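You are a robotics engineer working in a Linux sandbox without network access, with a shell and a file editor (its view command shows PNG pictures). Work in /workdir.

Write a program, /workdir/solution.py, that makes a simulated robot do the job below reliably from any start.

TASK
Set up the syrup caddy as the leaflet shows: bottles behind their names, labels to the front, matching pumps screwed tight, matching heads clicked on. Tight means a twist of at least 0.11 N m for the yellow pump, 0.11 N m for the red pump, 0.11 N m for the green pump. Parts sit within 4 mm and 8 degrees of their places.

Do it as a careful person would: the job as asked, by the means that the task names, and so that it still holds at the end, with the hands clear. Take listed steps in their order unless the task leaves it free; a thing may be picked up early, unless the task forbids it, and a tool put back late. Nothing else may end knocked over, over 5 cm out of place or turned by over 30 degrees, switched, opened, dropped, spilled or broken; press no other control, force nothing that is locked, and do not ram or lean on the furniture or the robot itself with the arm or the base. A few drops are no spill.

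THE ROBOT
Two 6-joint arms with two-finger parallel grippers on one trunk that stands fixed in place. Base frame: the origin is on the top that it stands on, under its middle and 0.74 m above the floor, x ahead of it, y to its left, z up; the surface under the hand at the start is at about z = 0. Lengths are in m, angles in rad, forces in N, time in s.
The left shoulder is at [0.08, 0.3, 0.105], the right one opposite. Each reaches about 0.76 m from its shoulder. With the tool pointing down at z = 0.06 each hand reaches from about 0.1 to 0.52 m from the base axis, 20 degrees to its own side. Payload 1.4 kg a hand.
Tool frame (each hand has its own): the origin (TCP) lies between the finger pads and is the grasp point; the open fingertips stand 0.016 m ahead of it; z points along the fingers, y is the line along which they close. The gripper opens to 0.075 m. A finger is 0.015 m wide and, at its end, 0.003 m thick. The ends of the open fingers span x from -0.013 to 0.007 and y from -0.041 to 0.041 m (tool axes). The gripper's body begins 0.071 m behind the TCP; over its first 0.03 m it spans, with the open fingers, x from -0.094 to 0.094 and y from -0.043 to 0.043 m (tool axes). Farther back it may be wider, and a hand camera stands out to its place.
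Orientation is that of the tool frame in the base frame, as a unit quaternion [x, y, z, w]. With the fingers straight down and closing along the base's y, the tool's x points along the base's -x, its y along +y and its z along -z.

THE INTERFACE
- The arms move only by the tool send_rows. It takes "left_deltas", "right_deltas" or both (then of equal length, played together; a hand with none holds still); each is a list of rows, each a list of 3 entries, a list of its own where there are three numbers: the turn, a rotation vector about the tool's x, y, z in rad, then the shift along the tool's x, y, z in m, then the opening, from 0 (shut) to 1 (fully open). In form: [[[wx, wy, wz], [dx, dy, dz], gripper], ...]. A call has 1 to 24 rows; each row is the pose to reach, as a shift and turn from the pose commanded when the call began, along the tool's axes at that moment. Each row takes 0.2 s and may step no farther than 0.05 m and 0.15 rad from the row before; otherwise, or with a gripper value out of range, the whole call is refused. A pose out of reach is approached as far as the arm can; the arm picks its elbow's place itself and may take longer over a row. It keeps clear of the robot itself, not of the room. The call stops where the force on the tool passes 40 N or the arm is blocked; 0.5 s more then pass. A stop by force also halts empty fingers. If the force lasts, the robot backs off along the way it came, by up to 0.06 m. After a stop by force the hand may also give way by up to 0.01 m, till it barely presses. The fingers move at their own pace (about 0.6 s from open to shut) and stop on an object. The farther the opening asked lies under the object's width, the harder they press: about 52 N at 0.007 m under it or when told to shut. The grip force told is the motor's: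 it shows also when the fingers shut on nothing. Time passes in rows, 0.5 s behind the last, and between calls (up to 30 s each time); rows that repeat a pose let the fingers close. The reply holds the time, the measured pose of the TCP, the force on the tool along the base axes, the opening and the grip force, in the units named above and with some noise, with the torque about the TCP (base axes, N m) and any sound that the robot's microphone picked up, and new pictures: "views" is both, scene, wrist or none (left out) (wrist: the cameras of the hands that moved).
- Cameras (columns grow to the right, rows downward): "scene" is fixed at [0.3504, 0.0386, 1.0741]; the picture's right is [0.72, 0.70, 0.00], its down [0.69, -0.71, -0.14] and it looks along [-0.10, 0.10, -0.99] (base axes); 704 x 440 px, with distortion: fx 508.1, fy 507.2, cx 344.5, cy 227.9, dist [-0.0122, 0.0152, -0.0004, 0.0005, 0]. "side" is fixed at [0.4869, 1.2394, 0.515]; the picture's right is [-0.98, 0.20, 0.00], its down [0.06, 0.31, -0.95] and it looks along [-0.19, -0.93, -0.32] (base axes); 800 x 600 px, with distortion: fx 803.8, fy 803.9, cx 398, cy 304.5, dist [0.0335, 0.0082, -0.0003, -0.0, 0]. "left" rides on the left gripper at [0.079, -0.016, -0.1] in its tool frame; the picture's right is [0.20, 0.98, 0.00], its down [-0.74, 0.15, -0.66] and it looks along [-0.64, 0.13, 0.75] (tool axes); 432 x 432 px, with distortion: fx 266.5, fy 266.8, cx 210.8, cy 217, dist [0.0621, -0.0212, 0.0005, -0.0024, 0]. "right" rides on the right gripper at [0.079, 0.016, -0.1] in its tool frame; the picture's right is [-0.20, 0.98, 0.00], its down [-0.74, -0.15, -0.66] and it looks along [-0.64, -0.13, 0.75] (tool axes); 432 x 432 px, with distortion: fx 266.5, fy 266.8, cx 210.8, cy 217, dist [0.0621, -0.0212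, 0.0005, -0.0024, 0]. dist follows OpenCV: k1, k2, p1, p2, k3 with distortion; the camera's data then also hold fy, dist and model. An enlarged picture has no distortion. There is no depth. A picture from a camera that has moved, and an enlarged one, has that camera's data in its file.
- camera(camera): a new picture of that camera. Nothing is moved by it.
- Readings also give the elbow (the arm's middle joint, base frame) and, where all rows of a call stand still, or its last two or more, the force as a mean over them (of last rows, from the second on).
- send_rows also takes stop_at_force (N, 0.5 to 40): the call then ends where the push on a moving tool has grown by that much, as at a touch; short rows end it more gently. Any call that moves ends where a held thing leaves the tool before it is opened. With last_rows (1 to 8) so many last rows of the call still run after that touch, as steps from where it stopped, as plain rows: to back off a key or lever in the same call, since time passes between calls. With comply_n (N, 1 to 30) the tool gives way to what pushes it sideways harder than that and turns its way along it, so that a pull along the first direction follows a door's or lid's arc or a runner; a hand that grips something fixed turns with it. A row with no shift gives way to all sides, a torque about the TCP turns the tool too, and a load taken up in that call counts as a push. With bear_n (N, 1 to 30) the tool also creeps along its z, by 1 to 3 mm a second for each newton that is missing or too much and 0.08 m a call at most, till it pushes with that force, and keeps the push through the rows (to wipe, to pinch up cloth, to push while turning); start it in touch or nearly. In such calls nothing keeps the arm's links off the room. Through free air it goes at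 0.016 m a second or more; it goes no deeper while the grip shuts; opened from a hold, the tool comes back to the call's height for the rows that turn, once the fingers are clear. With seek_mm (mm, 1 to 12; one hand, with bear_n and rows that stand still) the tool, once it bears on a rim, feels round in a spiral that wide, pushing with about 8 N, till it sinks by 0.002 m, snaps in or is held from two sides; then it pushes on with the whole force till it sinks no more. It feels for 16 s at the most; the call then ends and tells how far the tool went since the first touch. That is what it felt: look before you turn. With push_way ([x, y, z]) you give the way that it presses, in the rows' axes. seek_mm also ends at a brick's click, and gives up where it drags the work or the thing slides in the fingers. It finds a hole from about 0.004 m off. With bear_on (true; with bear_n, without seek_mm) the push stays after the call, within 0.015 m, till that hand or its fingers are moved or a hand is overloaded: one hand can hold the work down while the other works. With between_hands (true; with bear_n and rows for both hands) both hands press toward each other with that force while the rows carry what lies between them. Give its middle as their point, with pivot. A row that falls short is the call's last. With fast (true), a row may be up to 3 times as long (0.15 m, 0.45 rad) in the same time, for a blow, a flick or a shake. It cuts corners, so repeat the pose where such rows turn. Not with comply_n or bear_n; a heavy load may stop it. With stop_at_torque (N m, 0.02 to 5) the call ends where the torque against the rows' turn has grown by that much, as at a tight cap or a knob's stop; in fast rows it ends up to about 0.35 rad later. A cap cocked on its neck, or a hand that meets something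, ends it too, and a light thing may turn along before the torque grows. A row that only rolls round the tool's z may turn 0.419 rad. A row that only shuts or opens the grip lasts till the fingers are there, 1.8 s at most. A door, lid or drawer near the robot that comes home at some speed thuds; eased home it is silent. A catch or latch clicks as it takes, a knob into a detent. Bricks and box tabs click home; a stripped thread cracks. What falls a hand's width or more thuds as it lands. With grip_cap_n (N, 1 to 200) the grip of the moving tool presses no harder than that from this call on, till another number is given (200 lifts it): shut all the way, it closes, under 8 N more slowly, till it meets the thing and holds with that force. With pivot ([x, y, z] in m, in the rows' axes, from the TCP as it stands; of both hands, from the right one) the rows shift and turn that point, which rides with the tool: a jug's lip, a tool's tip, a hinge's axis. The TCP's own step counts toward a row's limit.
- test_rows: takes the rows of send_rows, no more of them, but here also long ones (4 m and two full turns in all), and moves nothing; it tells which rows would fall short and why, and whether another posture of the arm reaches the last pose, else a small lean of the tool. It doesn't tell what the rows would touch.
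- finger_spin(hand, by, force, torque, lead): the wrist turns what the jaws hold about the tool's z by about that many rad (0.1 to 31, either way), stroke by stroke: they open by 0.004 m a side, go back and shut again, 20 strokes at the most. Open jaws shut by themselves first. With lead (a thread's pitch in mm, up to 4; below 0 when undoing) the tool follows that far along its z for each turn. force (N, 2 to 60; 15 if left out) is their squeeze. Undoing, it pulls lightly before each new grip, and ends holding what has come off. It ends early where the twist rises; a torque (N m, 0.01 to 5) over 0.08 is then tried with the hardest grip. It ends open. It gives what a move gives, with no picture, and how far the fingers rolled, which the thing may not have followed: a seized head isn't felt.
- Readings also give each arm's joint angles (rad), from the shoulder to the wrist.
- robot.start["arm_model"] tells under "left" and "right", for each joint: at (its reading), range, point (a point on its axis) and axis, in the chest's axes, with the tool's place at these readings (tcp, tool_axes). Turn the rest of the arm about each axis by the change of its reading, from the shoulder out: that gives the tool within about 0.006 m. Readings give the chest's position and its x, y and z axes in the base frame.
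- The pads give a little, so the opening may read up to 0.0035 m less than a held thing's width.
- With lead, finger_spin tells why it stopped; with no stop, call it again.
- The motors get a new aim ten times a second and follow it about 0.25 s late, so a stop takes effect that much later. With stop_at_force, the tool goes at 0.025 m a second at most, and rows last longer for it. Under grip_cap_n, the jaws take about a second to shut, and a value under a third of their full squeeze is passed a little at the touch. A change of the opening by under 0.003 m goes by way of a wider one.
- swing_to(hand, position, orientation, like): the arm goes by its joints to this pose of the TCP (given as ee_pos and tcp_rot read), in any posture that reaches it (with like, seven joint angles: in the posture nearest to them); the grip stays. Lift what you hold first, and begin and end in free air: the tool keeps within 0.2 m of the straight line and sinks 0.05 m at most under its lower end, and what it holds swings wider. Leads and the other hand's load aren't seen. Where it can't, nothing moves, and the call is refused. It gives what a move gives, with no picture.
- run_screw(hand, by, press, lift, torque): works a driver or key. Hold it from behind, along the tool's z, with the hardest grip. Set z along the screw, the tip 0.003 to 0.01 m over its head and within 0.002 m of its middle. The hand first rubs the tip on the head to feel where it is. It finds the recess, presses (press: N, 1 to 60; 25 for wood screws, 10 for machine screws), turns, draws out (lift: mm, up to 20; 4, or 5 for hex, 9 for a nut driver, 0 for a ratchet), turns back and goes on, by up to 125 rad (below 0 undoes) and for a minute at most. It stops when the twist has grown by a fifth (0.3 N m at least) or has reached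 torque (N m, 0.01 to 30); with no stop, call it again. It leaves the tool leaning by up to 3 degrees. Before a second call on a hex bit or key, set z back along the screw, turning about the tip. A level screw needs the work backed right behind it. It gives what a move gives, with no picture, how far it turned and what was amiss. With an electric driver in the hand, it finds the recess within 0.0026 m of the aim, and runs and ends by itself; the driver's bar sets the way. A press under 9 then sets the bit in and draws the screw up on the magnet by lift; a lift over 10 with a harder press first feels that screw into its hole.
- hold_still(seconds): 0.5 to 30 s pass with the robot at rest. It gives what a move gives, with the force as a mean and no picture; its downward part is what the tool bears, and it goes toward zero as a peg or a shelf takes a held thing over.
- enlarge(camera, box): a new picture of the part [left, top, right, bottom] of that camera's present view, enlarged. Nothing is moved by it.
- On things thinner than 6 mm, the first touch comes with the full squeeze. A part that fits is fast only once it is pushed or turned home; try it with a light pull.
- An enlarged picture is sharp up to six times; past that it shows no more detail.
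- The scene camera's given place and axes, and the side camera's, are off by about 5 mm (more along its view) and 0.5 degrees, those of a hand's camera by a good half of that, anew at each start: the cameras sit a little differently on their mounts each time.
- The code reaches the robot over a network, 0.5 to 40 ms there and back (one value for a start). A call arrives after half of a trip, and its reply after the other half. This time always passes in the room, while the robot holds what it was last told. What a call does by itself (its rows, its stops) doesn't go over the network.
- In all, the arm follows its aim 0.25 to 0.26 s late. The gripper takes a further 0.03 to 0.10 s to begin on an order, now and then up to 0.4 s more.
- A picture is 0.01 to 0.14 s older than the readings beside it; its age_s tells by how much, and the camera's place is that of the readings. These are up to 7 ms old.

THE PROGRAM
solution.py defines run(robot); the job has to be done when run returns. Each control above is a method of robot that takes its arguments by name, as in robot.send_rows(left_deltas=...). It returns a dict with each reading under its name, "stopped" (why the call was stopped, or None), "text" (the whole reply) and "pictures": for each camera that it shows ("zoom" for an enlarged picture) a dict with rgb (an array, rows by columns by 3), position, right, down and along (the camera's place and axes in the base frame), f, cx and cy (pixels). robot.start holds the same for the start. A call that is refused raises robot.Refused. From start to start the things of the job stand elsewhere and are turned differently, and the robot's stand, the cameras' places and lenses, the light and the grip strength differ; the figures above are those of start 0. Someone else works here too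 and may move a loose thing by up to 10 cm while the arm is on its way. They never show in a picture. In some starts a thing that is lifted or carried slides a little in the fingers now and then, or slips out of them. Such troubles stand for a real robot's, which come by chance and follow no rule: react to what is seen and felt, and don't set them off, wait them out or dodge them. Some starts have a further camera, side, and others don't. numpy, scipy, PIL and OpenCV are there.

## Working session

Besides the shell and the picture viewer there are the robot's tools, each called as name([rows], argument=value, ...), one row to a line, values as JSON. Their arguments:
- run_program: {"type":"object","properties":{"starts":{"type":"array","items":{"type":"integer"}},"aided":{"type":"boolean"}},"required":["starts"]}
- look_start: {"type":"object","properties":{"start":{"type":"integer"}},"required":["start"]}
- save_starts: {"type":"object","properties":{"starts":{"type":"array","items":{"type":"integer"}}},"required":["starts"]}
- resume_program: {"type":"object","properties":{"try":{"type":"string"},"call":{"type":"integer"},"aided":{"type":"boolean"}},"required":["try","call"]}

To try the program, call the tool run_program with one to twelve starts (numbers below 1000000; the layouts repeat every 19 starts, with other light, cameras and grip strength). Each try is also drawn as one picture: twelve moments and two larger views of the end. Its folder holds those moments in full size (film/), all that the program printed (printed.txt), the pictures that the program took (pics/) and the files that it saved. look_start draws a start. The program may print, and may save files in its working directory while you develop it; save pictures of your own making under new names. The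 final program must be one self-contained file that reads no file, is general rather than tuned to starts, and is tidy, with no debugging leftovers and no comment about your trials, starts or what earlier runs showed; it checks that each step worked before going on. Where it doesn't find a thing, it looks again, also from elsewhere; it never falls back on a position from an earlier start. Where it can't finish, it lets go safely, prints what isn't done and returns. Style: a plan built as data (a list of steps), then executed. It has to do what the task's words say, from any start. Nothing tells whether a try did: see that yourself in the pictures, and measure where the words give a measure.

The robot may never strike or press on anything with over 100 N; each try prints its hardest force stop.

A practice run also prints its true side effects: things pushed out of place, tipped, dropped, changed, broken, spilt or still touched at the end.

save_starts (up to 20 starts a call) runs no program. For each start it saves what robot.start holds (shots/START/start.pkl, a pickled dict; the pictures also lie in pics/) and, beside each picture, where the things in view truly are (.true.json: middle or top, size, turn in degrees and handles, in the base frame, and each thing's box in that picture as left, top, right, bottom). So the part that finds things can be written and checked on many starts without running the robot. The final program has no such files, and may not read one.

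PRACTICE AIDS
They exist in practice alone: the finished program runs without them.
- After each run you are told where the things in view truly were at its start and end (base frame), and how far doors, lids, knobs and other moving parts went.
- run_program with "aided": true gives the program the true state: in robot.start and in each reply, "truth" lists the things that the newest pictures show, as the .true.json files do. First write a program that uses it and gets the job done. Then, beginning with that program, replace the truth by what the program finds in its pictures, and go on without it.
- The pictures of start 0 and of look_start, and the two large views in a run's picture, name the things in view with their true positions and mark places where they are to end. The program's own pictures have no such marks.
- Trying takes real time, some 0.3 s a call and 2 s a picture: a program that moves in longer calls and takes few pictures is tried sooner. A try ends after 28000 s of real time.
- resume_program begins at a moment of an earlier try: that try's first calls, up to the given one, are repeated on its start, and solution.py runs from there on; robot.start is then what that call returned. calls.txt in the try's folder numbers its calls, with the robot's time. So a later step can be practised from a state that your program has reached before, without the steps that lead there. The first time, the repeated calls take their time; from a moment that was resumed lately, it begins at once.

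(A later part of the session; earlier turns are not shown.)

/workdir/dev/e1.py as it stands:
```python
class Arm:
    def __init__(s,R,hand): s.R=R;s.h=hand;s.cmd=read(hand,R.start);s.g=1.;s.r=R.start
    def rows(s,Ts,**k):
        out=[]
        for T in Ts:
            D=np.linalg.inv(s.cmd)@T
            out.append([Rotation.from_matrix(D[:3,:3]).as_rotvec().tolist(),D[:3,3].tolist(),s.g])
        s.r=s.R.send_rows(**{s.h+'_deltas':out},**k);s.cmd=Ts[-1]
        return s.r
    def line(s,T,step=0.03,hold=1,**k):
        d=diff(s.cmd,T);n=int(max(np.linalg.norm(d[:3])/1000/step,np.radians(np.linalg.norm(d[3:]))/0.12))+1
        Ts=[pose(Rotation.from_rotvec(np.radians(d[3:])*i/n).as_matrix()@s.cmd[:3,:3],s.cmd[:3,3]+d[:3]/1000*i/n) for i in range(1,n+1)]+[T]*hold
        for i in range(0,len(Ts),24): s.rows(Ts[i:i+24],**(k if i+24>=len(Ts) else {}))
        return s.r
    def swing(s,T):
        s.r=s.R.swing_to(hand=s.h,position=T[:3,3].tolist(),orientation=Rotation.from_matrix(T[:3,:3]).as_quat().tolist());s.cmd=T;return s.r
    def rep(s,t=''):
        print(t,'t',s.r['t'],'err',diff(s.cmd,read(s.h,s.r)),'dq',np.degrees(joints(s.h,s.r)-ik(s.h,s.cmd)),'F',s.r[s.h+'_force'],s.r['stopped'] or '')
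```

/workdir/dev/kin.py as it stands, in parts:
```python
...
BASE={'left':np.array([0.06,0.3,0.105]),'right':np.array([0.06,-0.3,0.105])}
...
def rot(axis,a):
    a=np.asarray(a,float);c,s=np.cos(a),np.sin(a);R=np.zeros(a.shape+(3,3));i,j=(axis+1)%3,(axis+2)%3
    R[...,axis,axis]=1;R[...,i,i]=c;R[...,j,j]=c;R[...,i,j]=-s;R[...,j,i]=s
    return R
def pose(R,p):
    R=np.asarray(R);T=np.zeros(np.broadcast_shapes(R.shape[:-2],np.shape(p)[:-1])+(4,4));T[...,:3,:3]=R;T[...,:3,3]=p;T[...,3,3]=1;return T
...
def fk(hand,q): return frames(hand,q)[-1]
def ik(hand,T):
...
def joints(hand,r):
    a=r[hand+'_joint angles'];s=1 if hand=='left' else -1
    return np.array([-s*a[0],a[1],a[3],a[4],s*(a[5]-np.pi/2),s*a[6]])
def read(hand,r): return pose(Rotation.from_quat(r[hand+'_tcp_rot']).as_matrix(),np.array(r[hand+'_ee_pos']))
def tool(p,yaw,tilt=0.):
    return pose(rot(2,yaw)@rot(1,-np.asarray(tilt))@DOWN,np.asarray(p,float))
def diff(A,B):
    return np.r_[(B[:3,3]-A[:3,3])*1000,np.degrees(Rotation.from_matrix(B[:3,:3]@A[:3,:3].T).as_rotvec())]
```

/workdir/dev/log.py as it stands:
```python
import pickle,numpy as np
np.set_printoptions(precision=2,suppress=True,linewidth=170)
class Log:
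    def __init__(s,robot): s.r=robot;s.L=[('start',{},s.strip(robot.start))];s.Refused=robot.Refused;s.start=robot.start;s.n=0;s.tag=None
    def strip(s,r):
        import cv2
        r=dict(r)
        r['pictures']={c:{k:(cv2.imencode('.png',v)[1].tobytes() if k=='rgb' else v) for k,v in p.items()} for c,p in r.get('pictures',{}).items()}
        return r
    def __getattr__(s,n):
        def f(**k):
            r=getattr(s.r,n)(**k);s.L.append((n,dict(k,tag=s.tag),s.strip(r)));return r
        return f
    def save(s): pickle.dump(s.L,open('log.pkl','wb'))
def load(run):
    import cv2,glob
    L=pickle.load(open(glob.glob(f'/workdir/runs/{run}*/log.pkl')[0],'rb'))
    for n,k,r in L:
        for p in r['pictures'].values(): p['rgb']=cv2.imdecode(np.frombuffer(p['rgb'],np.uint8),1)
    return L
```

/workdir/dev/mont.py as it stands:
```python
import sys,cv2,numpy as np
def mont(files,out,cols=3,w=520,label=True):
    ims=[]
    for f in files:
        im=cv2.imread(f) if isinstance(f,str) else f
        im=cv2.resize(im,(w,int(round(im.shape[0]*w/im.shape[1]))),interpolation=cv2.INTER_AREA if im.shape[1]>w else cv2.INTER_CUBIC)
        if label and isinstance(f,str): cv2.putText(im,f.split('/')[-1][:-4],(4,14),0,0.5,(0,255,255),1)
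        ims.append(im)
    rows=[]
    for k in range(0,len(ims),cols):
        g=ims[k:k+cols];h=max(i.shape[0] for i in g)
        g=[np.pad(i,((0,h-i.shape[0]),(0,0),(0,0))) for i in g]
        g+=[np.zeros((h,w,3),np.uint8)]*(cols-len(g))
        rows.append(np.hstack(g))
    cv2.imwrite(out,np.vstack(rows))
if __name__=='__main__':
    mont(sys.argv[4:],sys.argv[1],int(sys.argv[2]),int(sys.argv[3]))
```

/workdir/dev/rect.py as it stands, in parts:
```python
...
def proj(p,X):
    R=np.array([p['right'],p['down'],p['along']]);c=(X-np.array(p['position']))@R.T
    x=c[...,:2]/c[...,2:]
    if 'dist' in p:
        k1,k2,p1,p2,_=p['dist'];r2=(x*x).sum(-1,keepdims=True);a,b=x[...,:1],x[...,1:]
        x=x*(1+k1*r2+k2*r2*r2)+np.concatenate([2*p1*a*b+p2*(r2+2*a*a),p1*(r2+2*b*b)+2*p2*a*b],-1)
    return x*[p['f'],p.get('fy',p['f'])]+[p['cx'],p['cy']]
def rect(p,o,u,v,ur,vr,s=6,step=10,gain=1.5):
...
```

View /workdir/dev/m.png

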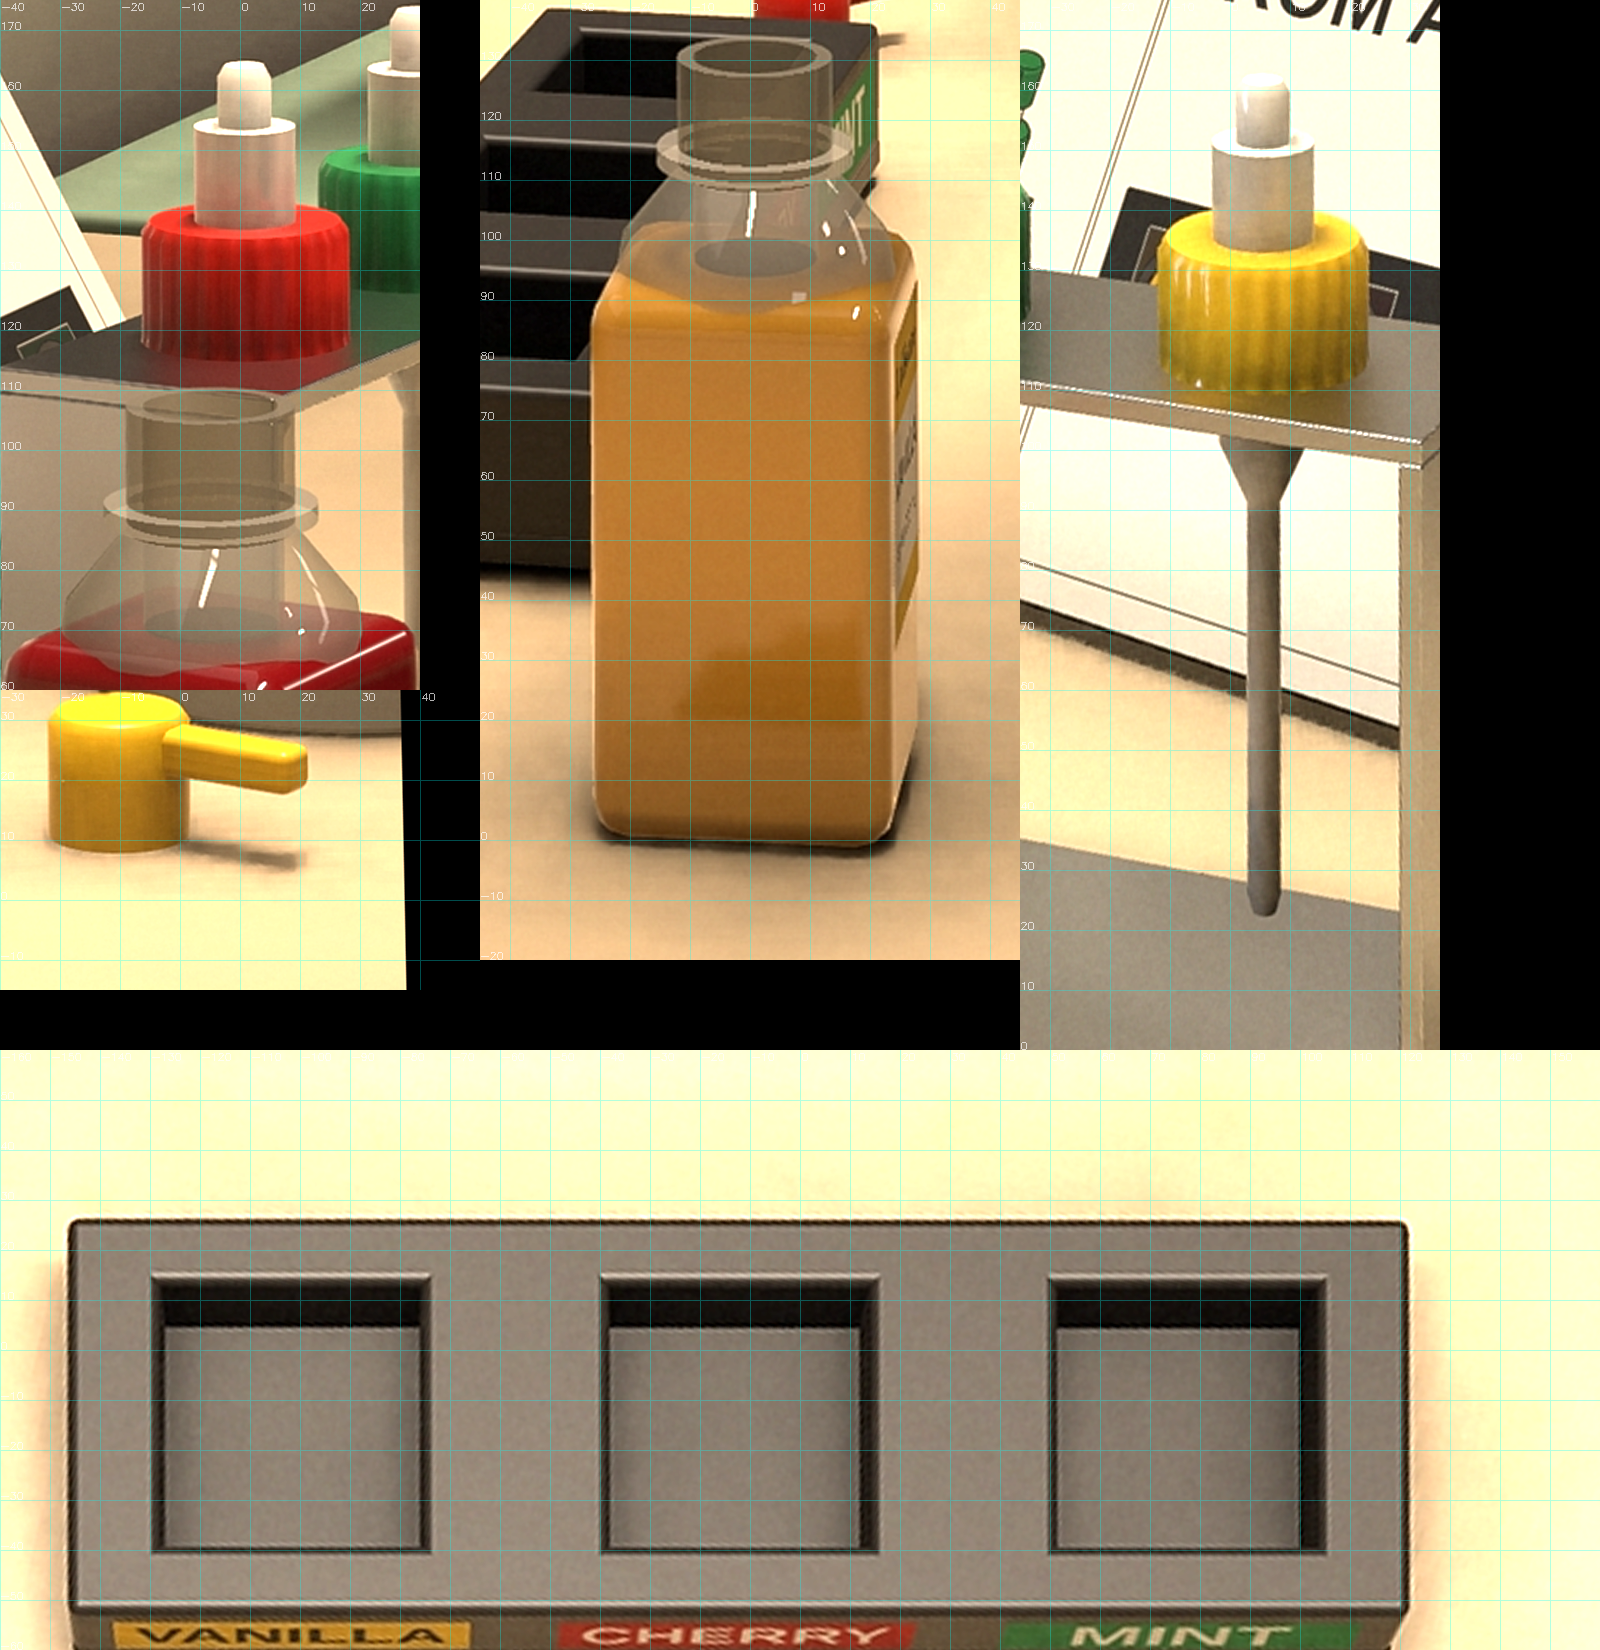

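```bash
cd /workdir; cat > dev/vis0.py <<'E'
import numpy as np,cv2
from kin import *
def exp6(x): return pose(Rotation.from_rotvec(x[3:]).as_matrix(),x[:3])
class View:
    def __init__(s,p):
        rgb=p['rgb'];s.f=p['f'];s.c=np.array([p['cx'],p['cy']])
        if 'dist' in p:
            K=np.array([[p['f'],0,p['cx']],[0,p['fy'],p['cy']],[0,0,1]]);K2=K.copy();K2[1,1]=p['f']
            mx,my=cv2.initUndistortRectifyMap(K,np.array(p['dist'],float),None,K2,rgb.shape[1::-1],cv2.CV_32FC1)
            rgb=cv2.remap(rgb,mx,my,cv2.INTER_CUBIC,borderMode=cv2.BORDER_REPLICATE)
        s.rgb=rgb;s.im=cv2.GaussianBlur(rgb.astype(np.float32),(0,0),0.7)
        s.T=pose(Rotation.from_matrix(np.array([p['right'],p['down'],p['along']]).T).as_matrix(),p['position'])
    def px(s,Xc): return Xc[...,:2]/Xc[...,2:]*s.f+s.c
def app(T,X): return X@T[:3,:3].T+T[:3,3]
def seg(a,b,n=None,step=0.004):
    a,b=np.array(a,float),np.array(b,float);L=np.linalg.norm(b-a);n=max(2,int(L/step))
    t=np.linspace(0.002/L,1-0.002/L,n)[:,None];return np.hstack([a+t*(b-a),np.tile((b-a)/L,(n,1))])
def caddy(eye,L=0.135,W=0.04,H=0.036,h=0.027,fl=0.006,pw=0.036,z0=0.008,z1=0.030):
    E=[];I=[]
    def add(e,i): E.append(e);I.append(np.full(len(e),i))
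    for n,(a,b) in(((0,-1),((-L,-W),(L,-W))),((0,1),((L,W),(-L,W))),((1,0),((L,-W),(L,W))),((-1,0),((-L,W),(-L,-W)))):
        vis=np.dot(n,eye[:2]-a)>0
        if not vis: add(seg((*a,H),(*b,H)),0)
        else: add(seg((*a,0),(*b,0)),1)
    for x in(-0.09,0,0.09):
        for n,(a,b) in(((0,1),((x-h,-h),(x+h,-h))),((0,-1),((x+h,h),(x-h,h))),((-1,0),((x+h,-h),(x+h,h))),((1,0),((x-h,h),(x-h,-h)))):
            vis=np.dot(n,eye[:2]-a)>0
            add(seg((*a,H),(*b,H)),2 if vis else 3)
        if eye[1]<-W-0.03:
            P=[(x-pw,-W,z0),(x+pw,-W,z0),(x+pw,-W,z1),(x-pw,-W,z1)]
            for i in range(4): add(seg(P[i],P[(i+1)%4]),4+i)
    return np.vstack(E),np.concatenate(I)
def project(v,C,E):
    Xc=app(C,E[:,:3]);u=v.px(Xc);t=v.px(app(C,E[:,:3]+1e-4*E[:,3:]))-u;t/=np.linalg.norm(t,axis=1)[:,None]
    return Xc,u,np.c_[t[:,1],-t[:,0]]
def profile(v,u,n,r):
    s=np.arange(-r-1,r+1.01,0.5);t=np.c_[-n[:,1],n[:,0]];P=0
    for k in(-1.5,0,1.5):
        m=(u[:,None]+s[None,:,None]*n[:,None]+k*t[:,None]).astype(np.float32)
        P=P+cv2.remap(v.im,m[...,0],m[...,1],cv2.INTER_LINEAR,borderMode=cv2.BORDER_REPLICATE)/3
    return s,P
E
cat > dev/t.py <<'E'
import sys;sys.path.insert(0,'dev')
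from vis0 import *
from log import load
from mont import mont
import pickle
def fitall(run,cad,hand='left'):
    L=load(run);out=[];ims=[]
    vs=[(View(r['pictures'][hand]),r) for n,k,r in L[1:] if hand in r['pictures']]
    grip=np.max([v.im.max(2) for v,r in vs],0)<75
    grip=cv2.dilate(cv2.morphologyEx(grip.astype(np.uint8),cv2.MORPH_OPEN,np.ones((3,3))),np.ones((11,11)))
    grip[330:]=1
    for v,r in vs:
        C0=np.linalg.inv(v.T)@cad
        E,I=caddy(np.linalg.inv(C0)[:3,3])
        g=cv2.GaussianBlur(np.log(v.im+15),(0,0),1.5);gx=cv2.Sobel(g,-1,1,0)/8;gy=cv2.Sobel(g,-1,0,1)/8
        best=(-1,)
        Rs=Rotation.from_rotvec(np.radians(np.mgrid[-8:8:0.5,-8:8:0.5,-8:8.1:2].reshape(3,-1).T)).as_matrix()
        Xc,u,n=project(v,C0,E[::2]);U=np.round(v.px(np.einsum('rij,nj->rni',Rs,Xc))).astype(int)
        ok=((U>=0)&(U<432)).all(-1);U=U.clip(0,431);ok&=grip[U[...,1],U[...,0]]==0
        S=np.minimum(np.abs(gx[U[...,1],U[...,0]]*n[:,0,None]+gy[U[...,1],U[...,0]]*n[:,1,None]).max(-1),0.08)*ok
        C=pose(Rs[S.sum(1).argmax()],np.zeros(3))@C0
        for rr in(8,6,4,3,2,2,2):
            E,I=caddy(np.linalg.inv(C)[:3,3]);Xc,u,n=project(v,C,E)
            ok=((u>3)&(u<428)).all(1);ui=u.astype(int).clip(0,431);ok&=grip[ui[:,1],ui[:,0]]==0
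            s,P=profile(v,u,n,rr);G=np.linalg.norm(P[:,2:]-P[:,:-2],axis=-1);s=s[1:-1]
            k=(G*np.exp(-(s/rr/1.5)**2))[:,1:-1].argmax(1)+1;ii=np.arange(len(k));a,b,c=G[ii,k-1],G[ii,k],G[ii,k+1]
            ok&=(b>=a)&(b>=c)&(b>3);d=s[k]+0.25*(a-c)/np.minimum(a-2*b+c,-1e-6)
            Jx=np.c_[n,-(n*Xc[:,:2]).sum(1)/Xc[:,2]]*v.f/Xc[:,2:];J=np.c_[Jx,np.cross(Xc,Jx)]
            x=np.zeros(6)
            for it in range(6):
                e=d-J@x;w=ok/(1+(e/(0.25*rr))**2)*np.where(I==1,0.1,1);x=np.linalg.solve((J.T*w)@J+np.eye(6)*1e-3,(J.T*w)@d)
            C=exp6(x)@C
        Tc=cad@np.linalg.inv(C);Tr=read(hand,r);Tt=Tc@np.linalg.inv(v.T)@Tr
        mm=e/v.f*Xc[:,2]*1000
        print(np.degrees(joints(hand,r)).round(),diff(Tr,Tt).round(1),ok.sum(),np.median(abs(e[ok])).round(2),np.array([np.median(mm[ok&(I==i)]) if (ok&(I==i)).any() else 0 for i in range(8)]).round(1))
        out.append((joints(hand,r),Tr,v.T,Tc))
        im=cv2.resize(v.rgb[:,:,::-1],None,fx=2,fy=2)
        for p,o in zip(project(v,C,E)[1],ok): cv2.circle(im,tuple((p*2+.5).round().astype(int)),1,(0,255,0) if o else (0,0,255),-1)
        ims.append(im[:560])
    return out,ims
if __name__=='__main__':
    out,ims=fitall('005',pose(rot(2,np.radians(-135)),[0.279,0.11,0]))
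    pickle.dump(out,open('dev/o.pkl','wb'));mont(ims[2:4],'dev/m.png',2,800)
E
python3 dev/t.py
```

```text
[-38.   8.  92.  81.   0.  21.] [-0.1  6.6  1.8  3.   1.2 -1.4] 286 0.29 [ 0.1  1.6 -0.4 -0.3 -0.   0.1 -0.5 -0.5]
[-38.   8.  89.  81.   2.  29.] [-0.5  6.7  0.3  3.1  1.8 -1.6] 261 0.24 [ 0.1  1.1 -0.4 -0.   0.   0.4 -1.3 -0.6]
[-58. -24. 106.  77.  16.  37.] [ 1.4  8.8 -2.8  4.1  0.5 -1. ] 281 0.17 [ 0.   0.2 -0.1  0.3 -1.  -0.5  0.3 -0.1]
[-29. -22. 100.  83.  -9. -25.] [-1.   7.5 -1.7  2.8  1.8 -1.5] 319 0.16 [ 0.   0.2 -0.1  0.1 -0.7  0.  -0.3 -0.2]
[-46.   7.  91.  81.  -4. -79.] [ 5.1 12.   2.1  2.4  1.1 -1.2] 206 0.07 [ 0.   0.  -0.  -0.5  0.   0.   0.   0. ]
[-13. -30. 113.  79. -22. -52.] [-4.8  8.  -4.8  1.3  1.3 -1.2] 286 0.2 [-0.   1.2  0.1 -0.   0.  -0.3 -0.7 -0.1]
[-32.   9.  87.  84.  -1.  52.] [-1.6  6.3  1.   1.8  1.2 -1.4] 200 0.2 [ 0.1  0.  -0.4  0.1  0.   0.   0.   0. ]
[-45.  11.  87.  80.  -3. -51.] [ 5.8 10.6  1.   3.4  2.2 -1.5] 208 0.18 [ 0.   0.4 -0.2 -0.1  0.   0.   0.   0. ]
[-22. -23. 105.  79. -14. -35.] [-1.3  6.9 -2.3  2.7  1.9 -1.7] 308 0.17 [ 0.   0.1 -0.1  0.4 -1.  -0.  -0.  -0.4]
[-28.   6.  94.  83.  -5.  58.] [-2.5  0.8  2.5  2.7  1.3 -1.7] 198 0.12 [ 0.   0.  -0.2  0.1  0.   0.   0.   0. ]
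[-42.   4.  92.  78.   3.  25.] [-0.7  6.8  0.6  3.4  1.6 -1.3] 273 0.32 [-0.   1.4 -0.5 -0.3 -0.4 -0.4 -1.1  0. ]
[-44.   1.  96.  73.  -1. -10.] [ 0.7 10.6 -0.3  3.2  1.2 -1.2] 319 0.35 [ 0.   0.5 -0.4 -0.1 -0.4  0.  -0.3 -0. ]
[-43.   2.  97.  77.  11.  69.] [-3.   4.4  0.3  3.1  1.2 -1.5] 191 0.09 [ 0.   0.  -0.  -0.5  0.   0.   0.   0. ]
[-25.  -6.  97.  85. -17. -80.] [ 0.   8.2 -2.7  1.3  1.5 -1.7] 296 0.12 [ 0.1  2.7 -0.1 -0.  -0.  -0.  -0.2 -0.3]
[-39.   6.  88.  82.  -1. -10.] [ 0.5  9.1  2.   2.7  1.6 -1.5] 332 0.3 [ 0.   2.  -0.4 -0.1 -0.3  0.  -0.1 -0.2]
[-32.  -4. 102.  75. -16. -63.] [ 1.   9.4 -1.5  2.2  1.7 -1.5] 264 0.13 [ 0.   2.5 -0.2 -0.1 -0.1 -0.2 -0.1 -0.6]
[-42.  -2.  94.  81.   0.   4.] [-0.1  8.1  1.2  3.1  1.3 -1.3] 342 0.32 [-0.   2.4 -0.3 -0.1 -0.5 -0.1 -0.4  0. ]
[-54. -34. 113.  77.  10.  22.] [-1.6 12.  -4.4  3.2  0.1 -0.8] 301 0.18 [-0.   1.3  0.1 -0.1  0.  -0.5 -0.8 -0.4]
[-65.  -8.  96.  85.  20.  70.] [ 2.5  9.1 -4.3  3.9 -0.4 -1. ] 275 0.19 [ 0.   2.2 -0.3 -0.  -0.  -0.6 -0.1 -0.7]
[-45.  -4.  93.  82.   6.  34.] [-2.8  5.6 -0.6  3.7  0.6 -1.3] 285 0.21 [ 0.   1.9 -0.3 -0.2 -0.2 -0.6 -0.2 -0.1]
[-41.  -5. 101.  75.  -6. -34.] [ 0.9  9.8 -0.   3.   1.3 -1.4] 298 0.32 [ 0.   0.  -0.4 -0.  -0.4 -0.  -0.3 -0.1]
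[-48.  -3.  93.  81.  10.  51.] [-5.9 11.1 -2.4  2.1 -0.7 -1.2] 271 0.25 [-0.   1.4 -0.2 -0.5 -0.3 -0.  -0.2 -0.7]
```

View /workdir/dev/m.png

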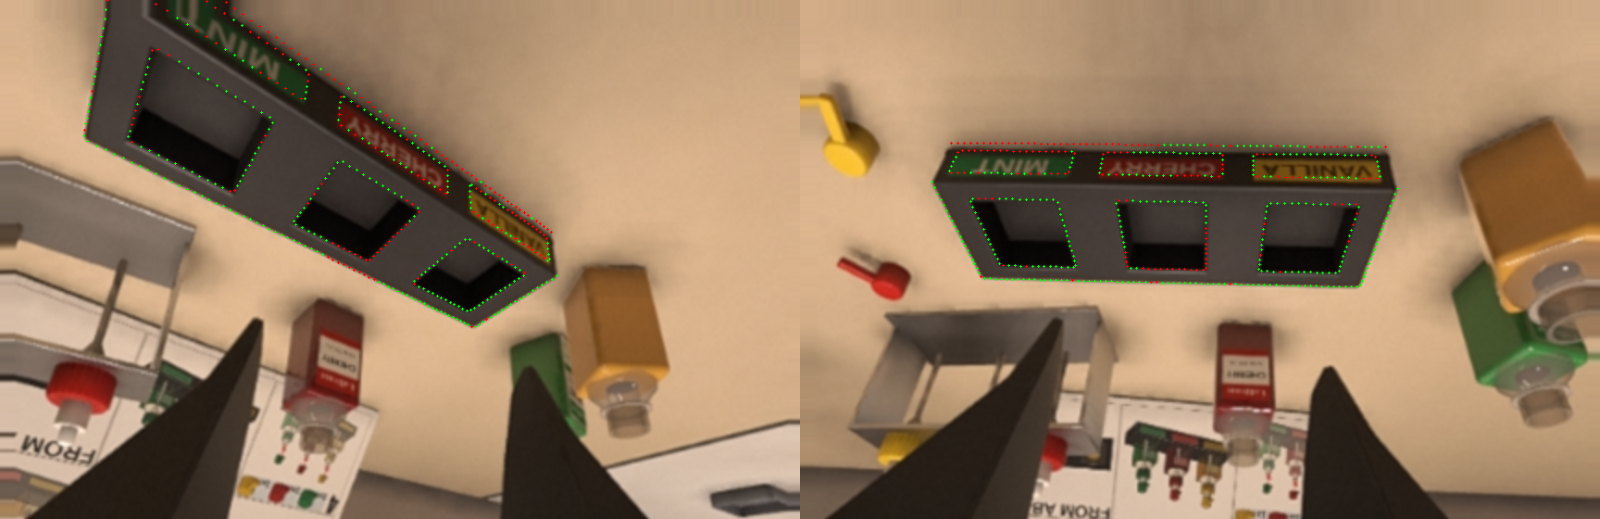

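```bash
cd /workdir; cat > dev/x3.py <<'E'
def run(robot):
    R=Log(robot);arms={h:Arm(R,h) for h in('left','right')}
    tr={t['name']:t for t in robot.start['truth']}
    c=np.array(tr['syrup caddy']['centre']);rng=np.random.default_rng(1)
    def jmove(A,q,**k):
        q0=ik(A.h,A.cmd);n=2
        while True:
            Ts=fk(A.h,np.linspace(q0,q,n+1))
            d=np.array([diff(a,b) for a,b in zip(Ts,Ts[1:])])
            if np.linalg.norm(d[:,:3],axis=1).max()<45 and np.linalg.norm(d[:,3:],axis=1).max()<8: break
            n+=1
        Ts=list(Ts[1:])+[Ts[-1]]
        for i in range(0,len(Ts),24): A.rows(Ts[i:i+24],**(k if i+24>=len(Ts) else {}))
    def park(A):
        jmove(A,np.array([ik(A.h,A.cmd)[0],-0.5,1.5,1.3,0,0]))
        jmove(A,np.array([1.2*(1 if A.h=='left' else -1),-0.5,1.5,1.3,0,0]))
    try:
        for A in arms.values():
            T=A.cmd.copy();T[2,3]+=0.02;A.line(T);park(A)
        R.camera(camera='scene')
        for n in tr:
            if 'leaflet' in n or n.endswith('pump'): continue
            p=robot.start['pictures']['scene'];u=proj(p,np.array(tr[n]['centre']));h,w=p['rgb'].shape[:2];k=2.5 if 'caddy' in n else 3 if 'stand' in n else 6
            u=np.clip(u,[w/2/k,h/2/k],[w-w/2/k,h-h/2/k]);R.tag=n
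            R.enlarge(camera='scene',box=[u[0]-w/2/k,u[1]-h/2/k,u[0]+w/2/k,u[1]+h/2/k])
        R.tag=None
        for h,A in arms.items():
            b=BASE[h];az=np.arctan2(c[1]-b[1],c[0]-b[0]);n=0;near=np.hypot(*(c-b)[:2])<0.36
            jmove(A,np.array([az,-0.5,1.5,1.3,0,0]))
            while n<(20 if near else 8):
                q=rng.uniform([az-0.8,-0.7,0.9,0.6,-0.6,-1.9],[az+0.8,0.6,2.1,1.5,0.6,1.9])
                T=fk(h,q);cam=T[:3,:3]@np.array([0.079,0,-0.1])+T[:3,3];d=T[:3,:3]@np.array([-0.35,0,0.93])
                w=c-cam
                if np.arccos(w@d/np.linalg.norm(w))>0.2 or T[2,3]<0.19 or cam[2]<0.22 or T[2,3]>0.3 or np.linalg.norm(w)>0.42: continue
                if np.hypot(*(T[:2,3]-b[:2]))>0.36 or np.hypot(*cam[:2])<0.12 or np.hypot(*T[:2,3])<0.14: continue
                n+=1
                jmove(A,q,views='wrist')
                R.enlarge(camera=h,box=[0,0,216,216]);R.enlarge(camera=h,box=[216,0,432,216])
            park(A)
    finally: R.save()
E
cat dev/kin.py dev/log.py dev/e1.py dev/rect.py dev/x3.py > solution.py
```

```text
(no output)
```

run_program(starts=[0,8,1], aided=true)

```text
start 0: the program ran to its end; ended at 113 s after 107 calls; force stops 0; side effects: none; picture: runs/007_start0/film.png
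truly, at the start (base frame, m): small vanilla bottle middle [0.407, 0.279, 0.062], turned 78.0 degrees; small cherry bottle middle [0.424, 0.051, 0.062], turned -137.0 degrees; small mint bottle middle [0.497, 0.243, 0.062], turned -151.0 degrees; yellow pump middle [0.232, -0.161, 0.089], turned -130.0 degrees; yellow pump head middle [0.109, 0.015, 0.011], turned -149.0 degrees; red pump middle [0.312, -0.066, 0.089], turned -130.0 degrees; red pump head middle [0.156, -0.101, 0.011], turned -93.0 degrees; green pump middle [0.272, -0.113, 0.089], turned -130.0 degrees; green pump head middle [0.027, -0.116, 0.011], turned -126.0 degrees; syrup caddy middle [0.279, 0.11, 0.018], turned -135.0 degrees; pump stand middle [0.272, -0.113, 0.056], turned -130.0 degrees; syrup leaflet middle [0.524, -0.146, 0.133], turned -141.0 degrees
truly, at the end (base frame, m): small vanilla bottle middle [0.407, 0.279, 0.062], turned 78.0 degrees; small cherry bottle middle [0.424, 0.051, 0.062], turned -137.0 degrees; small mint bottle middle [0.497, 0.243, 0.062], turned -151.0 degrees; yellow pump middle [0.232, -0.161, 0.089], turned -130.0 degrees; yellow pump head middle [0.109, 0.015, 0.011], turned -149.0 degrees; red pump middle [0.312, -0.066, 0.089], turned -130.0 degrees; red pump head middle [0.156, -0.101, 0.011], turned -93.0 degrees; green pump middle [0.272, -0.113, 0.089], turned -130.0 degrees; green pump head middle [0.027, -0.116, 0.011], turned -126.0 degrees

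start 8: the program ran to its end; ended at 145 s after 112 calls; force stops 0; side effects: none; picture: runs/007_start8/film.png
truly, at the start (base frame, m): small vanilla bottle middle [0.392, 0.26, 0.062], turned -153.0 degrees; small cherry bottle middle [0.353, 0.099, 0.062], turned -7.0 degrees; small mint bottle middle [0.503, 0.131, 0.062], turned -98.0 degrees; yellow pump middle [0.218, -0.133, 0.089], turned -120.0 degrees; yellow pump head middle [0.108, 0.026, 0.011], turned -150.0 degrees; red pump middle [0.279, -0.026, 0.089], turned -120.0 degrees; red pump head middle [0.087, -0.052, 0.011], turned -123.0 degrees; green pump middle [0.249, -0.08, 0.089], turned -120.0 degrees; green pump head middle [0.049, 0.103, 0.011], turned -144.0 degrees; syrup caddy middle [0.244, 0.145, 0.018], turned -135.0 degrees; pump stand middle [0.249, -0.08, 0.056], turned -120.0 degrees; syrup leaflet middle [0.572, -0.053, 0.133], turned -131.0 degrees
truly, at the end (base frame, m): small vanilla bottle middle [0.392, 0.26, 0.062], turned -153.0 degrees; small cherry bottle middle [0.353, 0.099, 0.062], turned -7.0 degrees; small mint bottle middle [0.503, 0.131, 0.062], turned -98.0 degrees; yellow pump middle [0.218, -0.133, 0.089], turned -120.0 degrees; yellow pump head middle [0.108, 0.026, 0.011], turned -150.0 degrees; red pump middle [0.279, -0.026, 0.089], turned -120.0 degrees; red pump head middle [0.087, -0.052, 0.011], turned -123.0 degrees; green pump middle [0.249, -0.08, 0.089], turned -120.0 degrees; green pump head middle [0.049, 0.103, 0.011], turned -144.0 degrees

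start 1: the program ran to its end; ended at 128 s after 108 calls; force stops 0; side effects: none; picture: runs/007_start1/film.png
truly, at the start (base frame, m): small vanilla bottle middle [0.118, -0.078, 0.062], turned -7.0 degrees; small cherry bottle middle [0.279, -0.014, 0.062], turned 17.0 degrees; small mint bottle middle [0.129, 0.062, 0.062], turned 86.0 degrees; yellow pump middle [0.583, -0.22, 0.089], turned -28.0 degrees; yellow pump head middle [0.41, -0.309, 0.011], turned -41.0 degrees; red pump middle [0.474, -0.161, 0.089], turned -28.0 degrees; red pump head middle [0.34, -0.372, 0.011], turned -14.0 degrees; green pump middle [0.528, -0.19, 0.089], turned -28.0 degrees; green pump head middle [0.44, -0.454, 0.011], turned -2.0 degrees; pump stand middle [0.528, -0.19, 0.056], turned -28.0 degrees; syrup caddy middle [0.279, -0.18, 0.018], turned -45.0 degrees; syrup leaflet middle [0.562, 0.076, 0.133], turned -45.0 degrees
truly, at the end (base frame, m): small vanilla bottle middle [0.118, -0.078, 0.062], turned -7.0 degrees; small cherry bottle middle [0.279, -0.014, 0.062], turned 17.0 degrees; small mint bottle middle [0.129, 0.062, 0.062], turned 86.0 degrees; yellow pump middle [0.583, -0.22, 0.089], turned -28.0 degrees; yellow pump head middle [0.41, -0.309, 0.011], turned -41.0 degrees; red pump middle [0.474, -0.161, 0.089], turned -28.0 degrees; red pump head middle [0.34, -0.372, 0.011], turned -14.0 degrees; green pump middle [0.528, -0.19, 0.089], turned -28.0 degrees; green pump head middle [0.44, -0.454, 0.011], turned -2.0 degrees
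```

```bash
cd /workdir; ls runs; du -sh runs; df -h . | tail -1
```

```text
002_start1
003_start1
005_start0
006_start15
007_start0
007_start1
007_start8
197M	runs
/dev/vda        252G  1.8G   80G   3% /
```

```bash
cd /workdir; cat > dev/x4.py <<'E'
def run(robot):
    R=Log(robot);A=Arm(R,'left')
    def zoom(cam,X,k=6):
        p=robot.start['pictures'][cam];u=proj(p,np.array(X));h,w=p['rgb'].shape[:2]
        u=np.clip(u,[w/2/k,h/2/k],[w-w/2/k,h-h/2/k])
        R.enlarge(camera=cam,box=[u[0]-w/2/k,u[1]-h/2/k,u[0]+w/2/k,u[1]+h/2/k])
    try:
        T=A.cmd.copy();T[2,3]+=0.025;A.line(T)
        A.line(tool([0.3,0.33,0.16],0))
        for yaw,g in((0,1),(np.pi/2,1),(np.pi/2,0),(np.pi/2,0.4)):
            A.g=g
            A.line(tool([0.31,0.42,0.12],yaw),hold=5,views='wrist');zoom('side',[0.33,0.42,0.24],1.6);zoom('side',[0.31,0.42,0.15],4)
            R.enlarge(camera='left',box=[100,130,330,360])
    finally: R.save()
E
cat dev/kin.py dev/log.py dev/e1.py dev/rect.py dev/x4.py > solution.py
```

```text
(no output)
```

run_program(starts=[12])

```text
start 12: the program ran to its end; ended at 14 s after 18 calls; force stops 0; side effects: none; picture: runs/008_start12/film.png
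truly, at the start (base frame, m): small vanilla bottle middle [0.48, 0.287, 0.062], turned -92.0 degrees; small cherry bottle middle [0.441, 0.043, 0.062], turned -128.0 degrees; small mint bottle middle [0.559, 0.165, 0.062], turned -134.0 degrees; yellow pump middle [0.242, -0.122, 0.089], turned -139.0 degrees; yellow pump head middle [0.151, 0.059, 0.011], turned -178.0 degrees; red pump middle [0.335, -0.04, 0.089], turned -139.0 degrees; red pump head middle [0.113, -0.002, 0.011], turned -133.0 degrees; green pump middle [0.289, -0.081, 0.089], turned -139.0 degrees; green pump head middle [0.137, -0.097, 0.011], turned -142.0 degrees; pump stand middle [0.289, -0.081, 0.056], turned -139.0 degrees; syrup caddy middle [0.315, 0.145, 0.018], turned -135.0 degrees; syrup leaflet middle [0.501, -0.192, 0.133], turned -132.0 degrees
truly, at the end (base frame, m): small vanilla bottle middle [0.48, 0.287, 0.062], turned -92.0 degrees; small cherry bottle middle [0.441, 0.043, 0.062], turned -128.0 degrees; small mint bottle middle [0.559, 0.165, 0.062], turned -134.0 degrees; yellow pump middle [0.242, -0.122, 0.089], turned -139.0 degrees; yellow pump head middle [0.151, 0.059, 0.011], turned -178.0 degrees; red pump middle [0.335, -0.04, 0.089], turned -139.0 degrees; red pump head middle [0.113, -0.002, 0.011], turned -133.0 degrees; green pump middle [0.289, -0.081, 0.089], turned -139.0 degrees; green pump head middle [0.137, -0.097, 0.011], turned -142.0 degrees; pump stand middle [0.289, -0.081, 0.056], turned -139.0 degrees; syrup leaflet middle [0.501, -0.192, 0.133], turned -132.0 degrees; syrup caddy middle [0.315, 0.145, 0.018], turned -135.0 degrees
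```

```bash
cd /workdir; cat > dev/t2.py <<'E'
import sys;sys.path.insert(0,'dev')
from rect import *
from kin import *
from log import load
L=load('008');ims=[];hs=[]
for i,(n,k,r) in enumerate(L):
    if n=='send_rows' and 'left' in r['pictures']:
        T=read('left',r);j=len(hs);hs.append(r['pictures']['left']['rgb'][:,:,::-1])
        if j<3:
            u=T[:3,0] if j==0 else T[:3,1]
            ims.append(rect(L[i+1][2]['pictures']['zoom'],T[:3,3],u,-T[:3,2],(-160,120) if j==0 else (-90,90),(-30,300),2.5,20,gain=3))
a=np.hstack(ims);b=np.hstack([cv2.resize(np.clip(h*2.,0,255).astype(np.uint8),(400,400)) for h in hs])
cv2.imwrite('dev/m.png',np.vstack([a,b]))
E
python3 dev/t2.py
```

```text
(no output)
```

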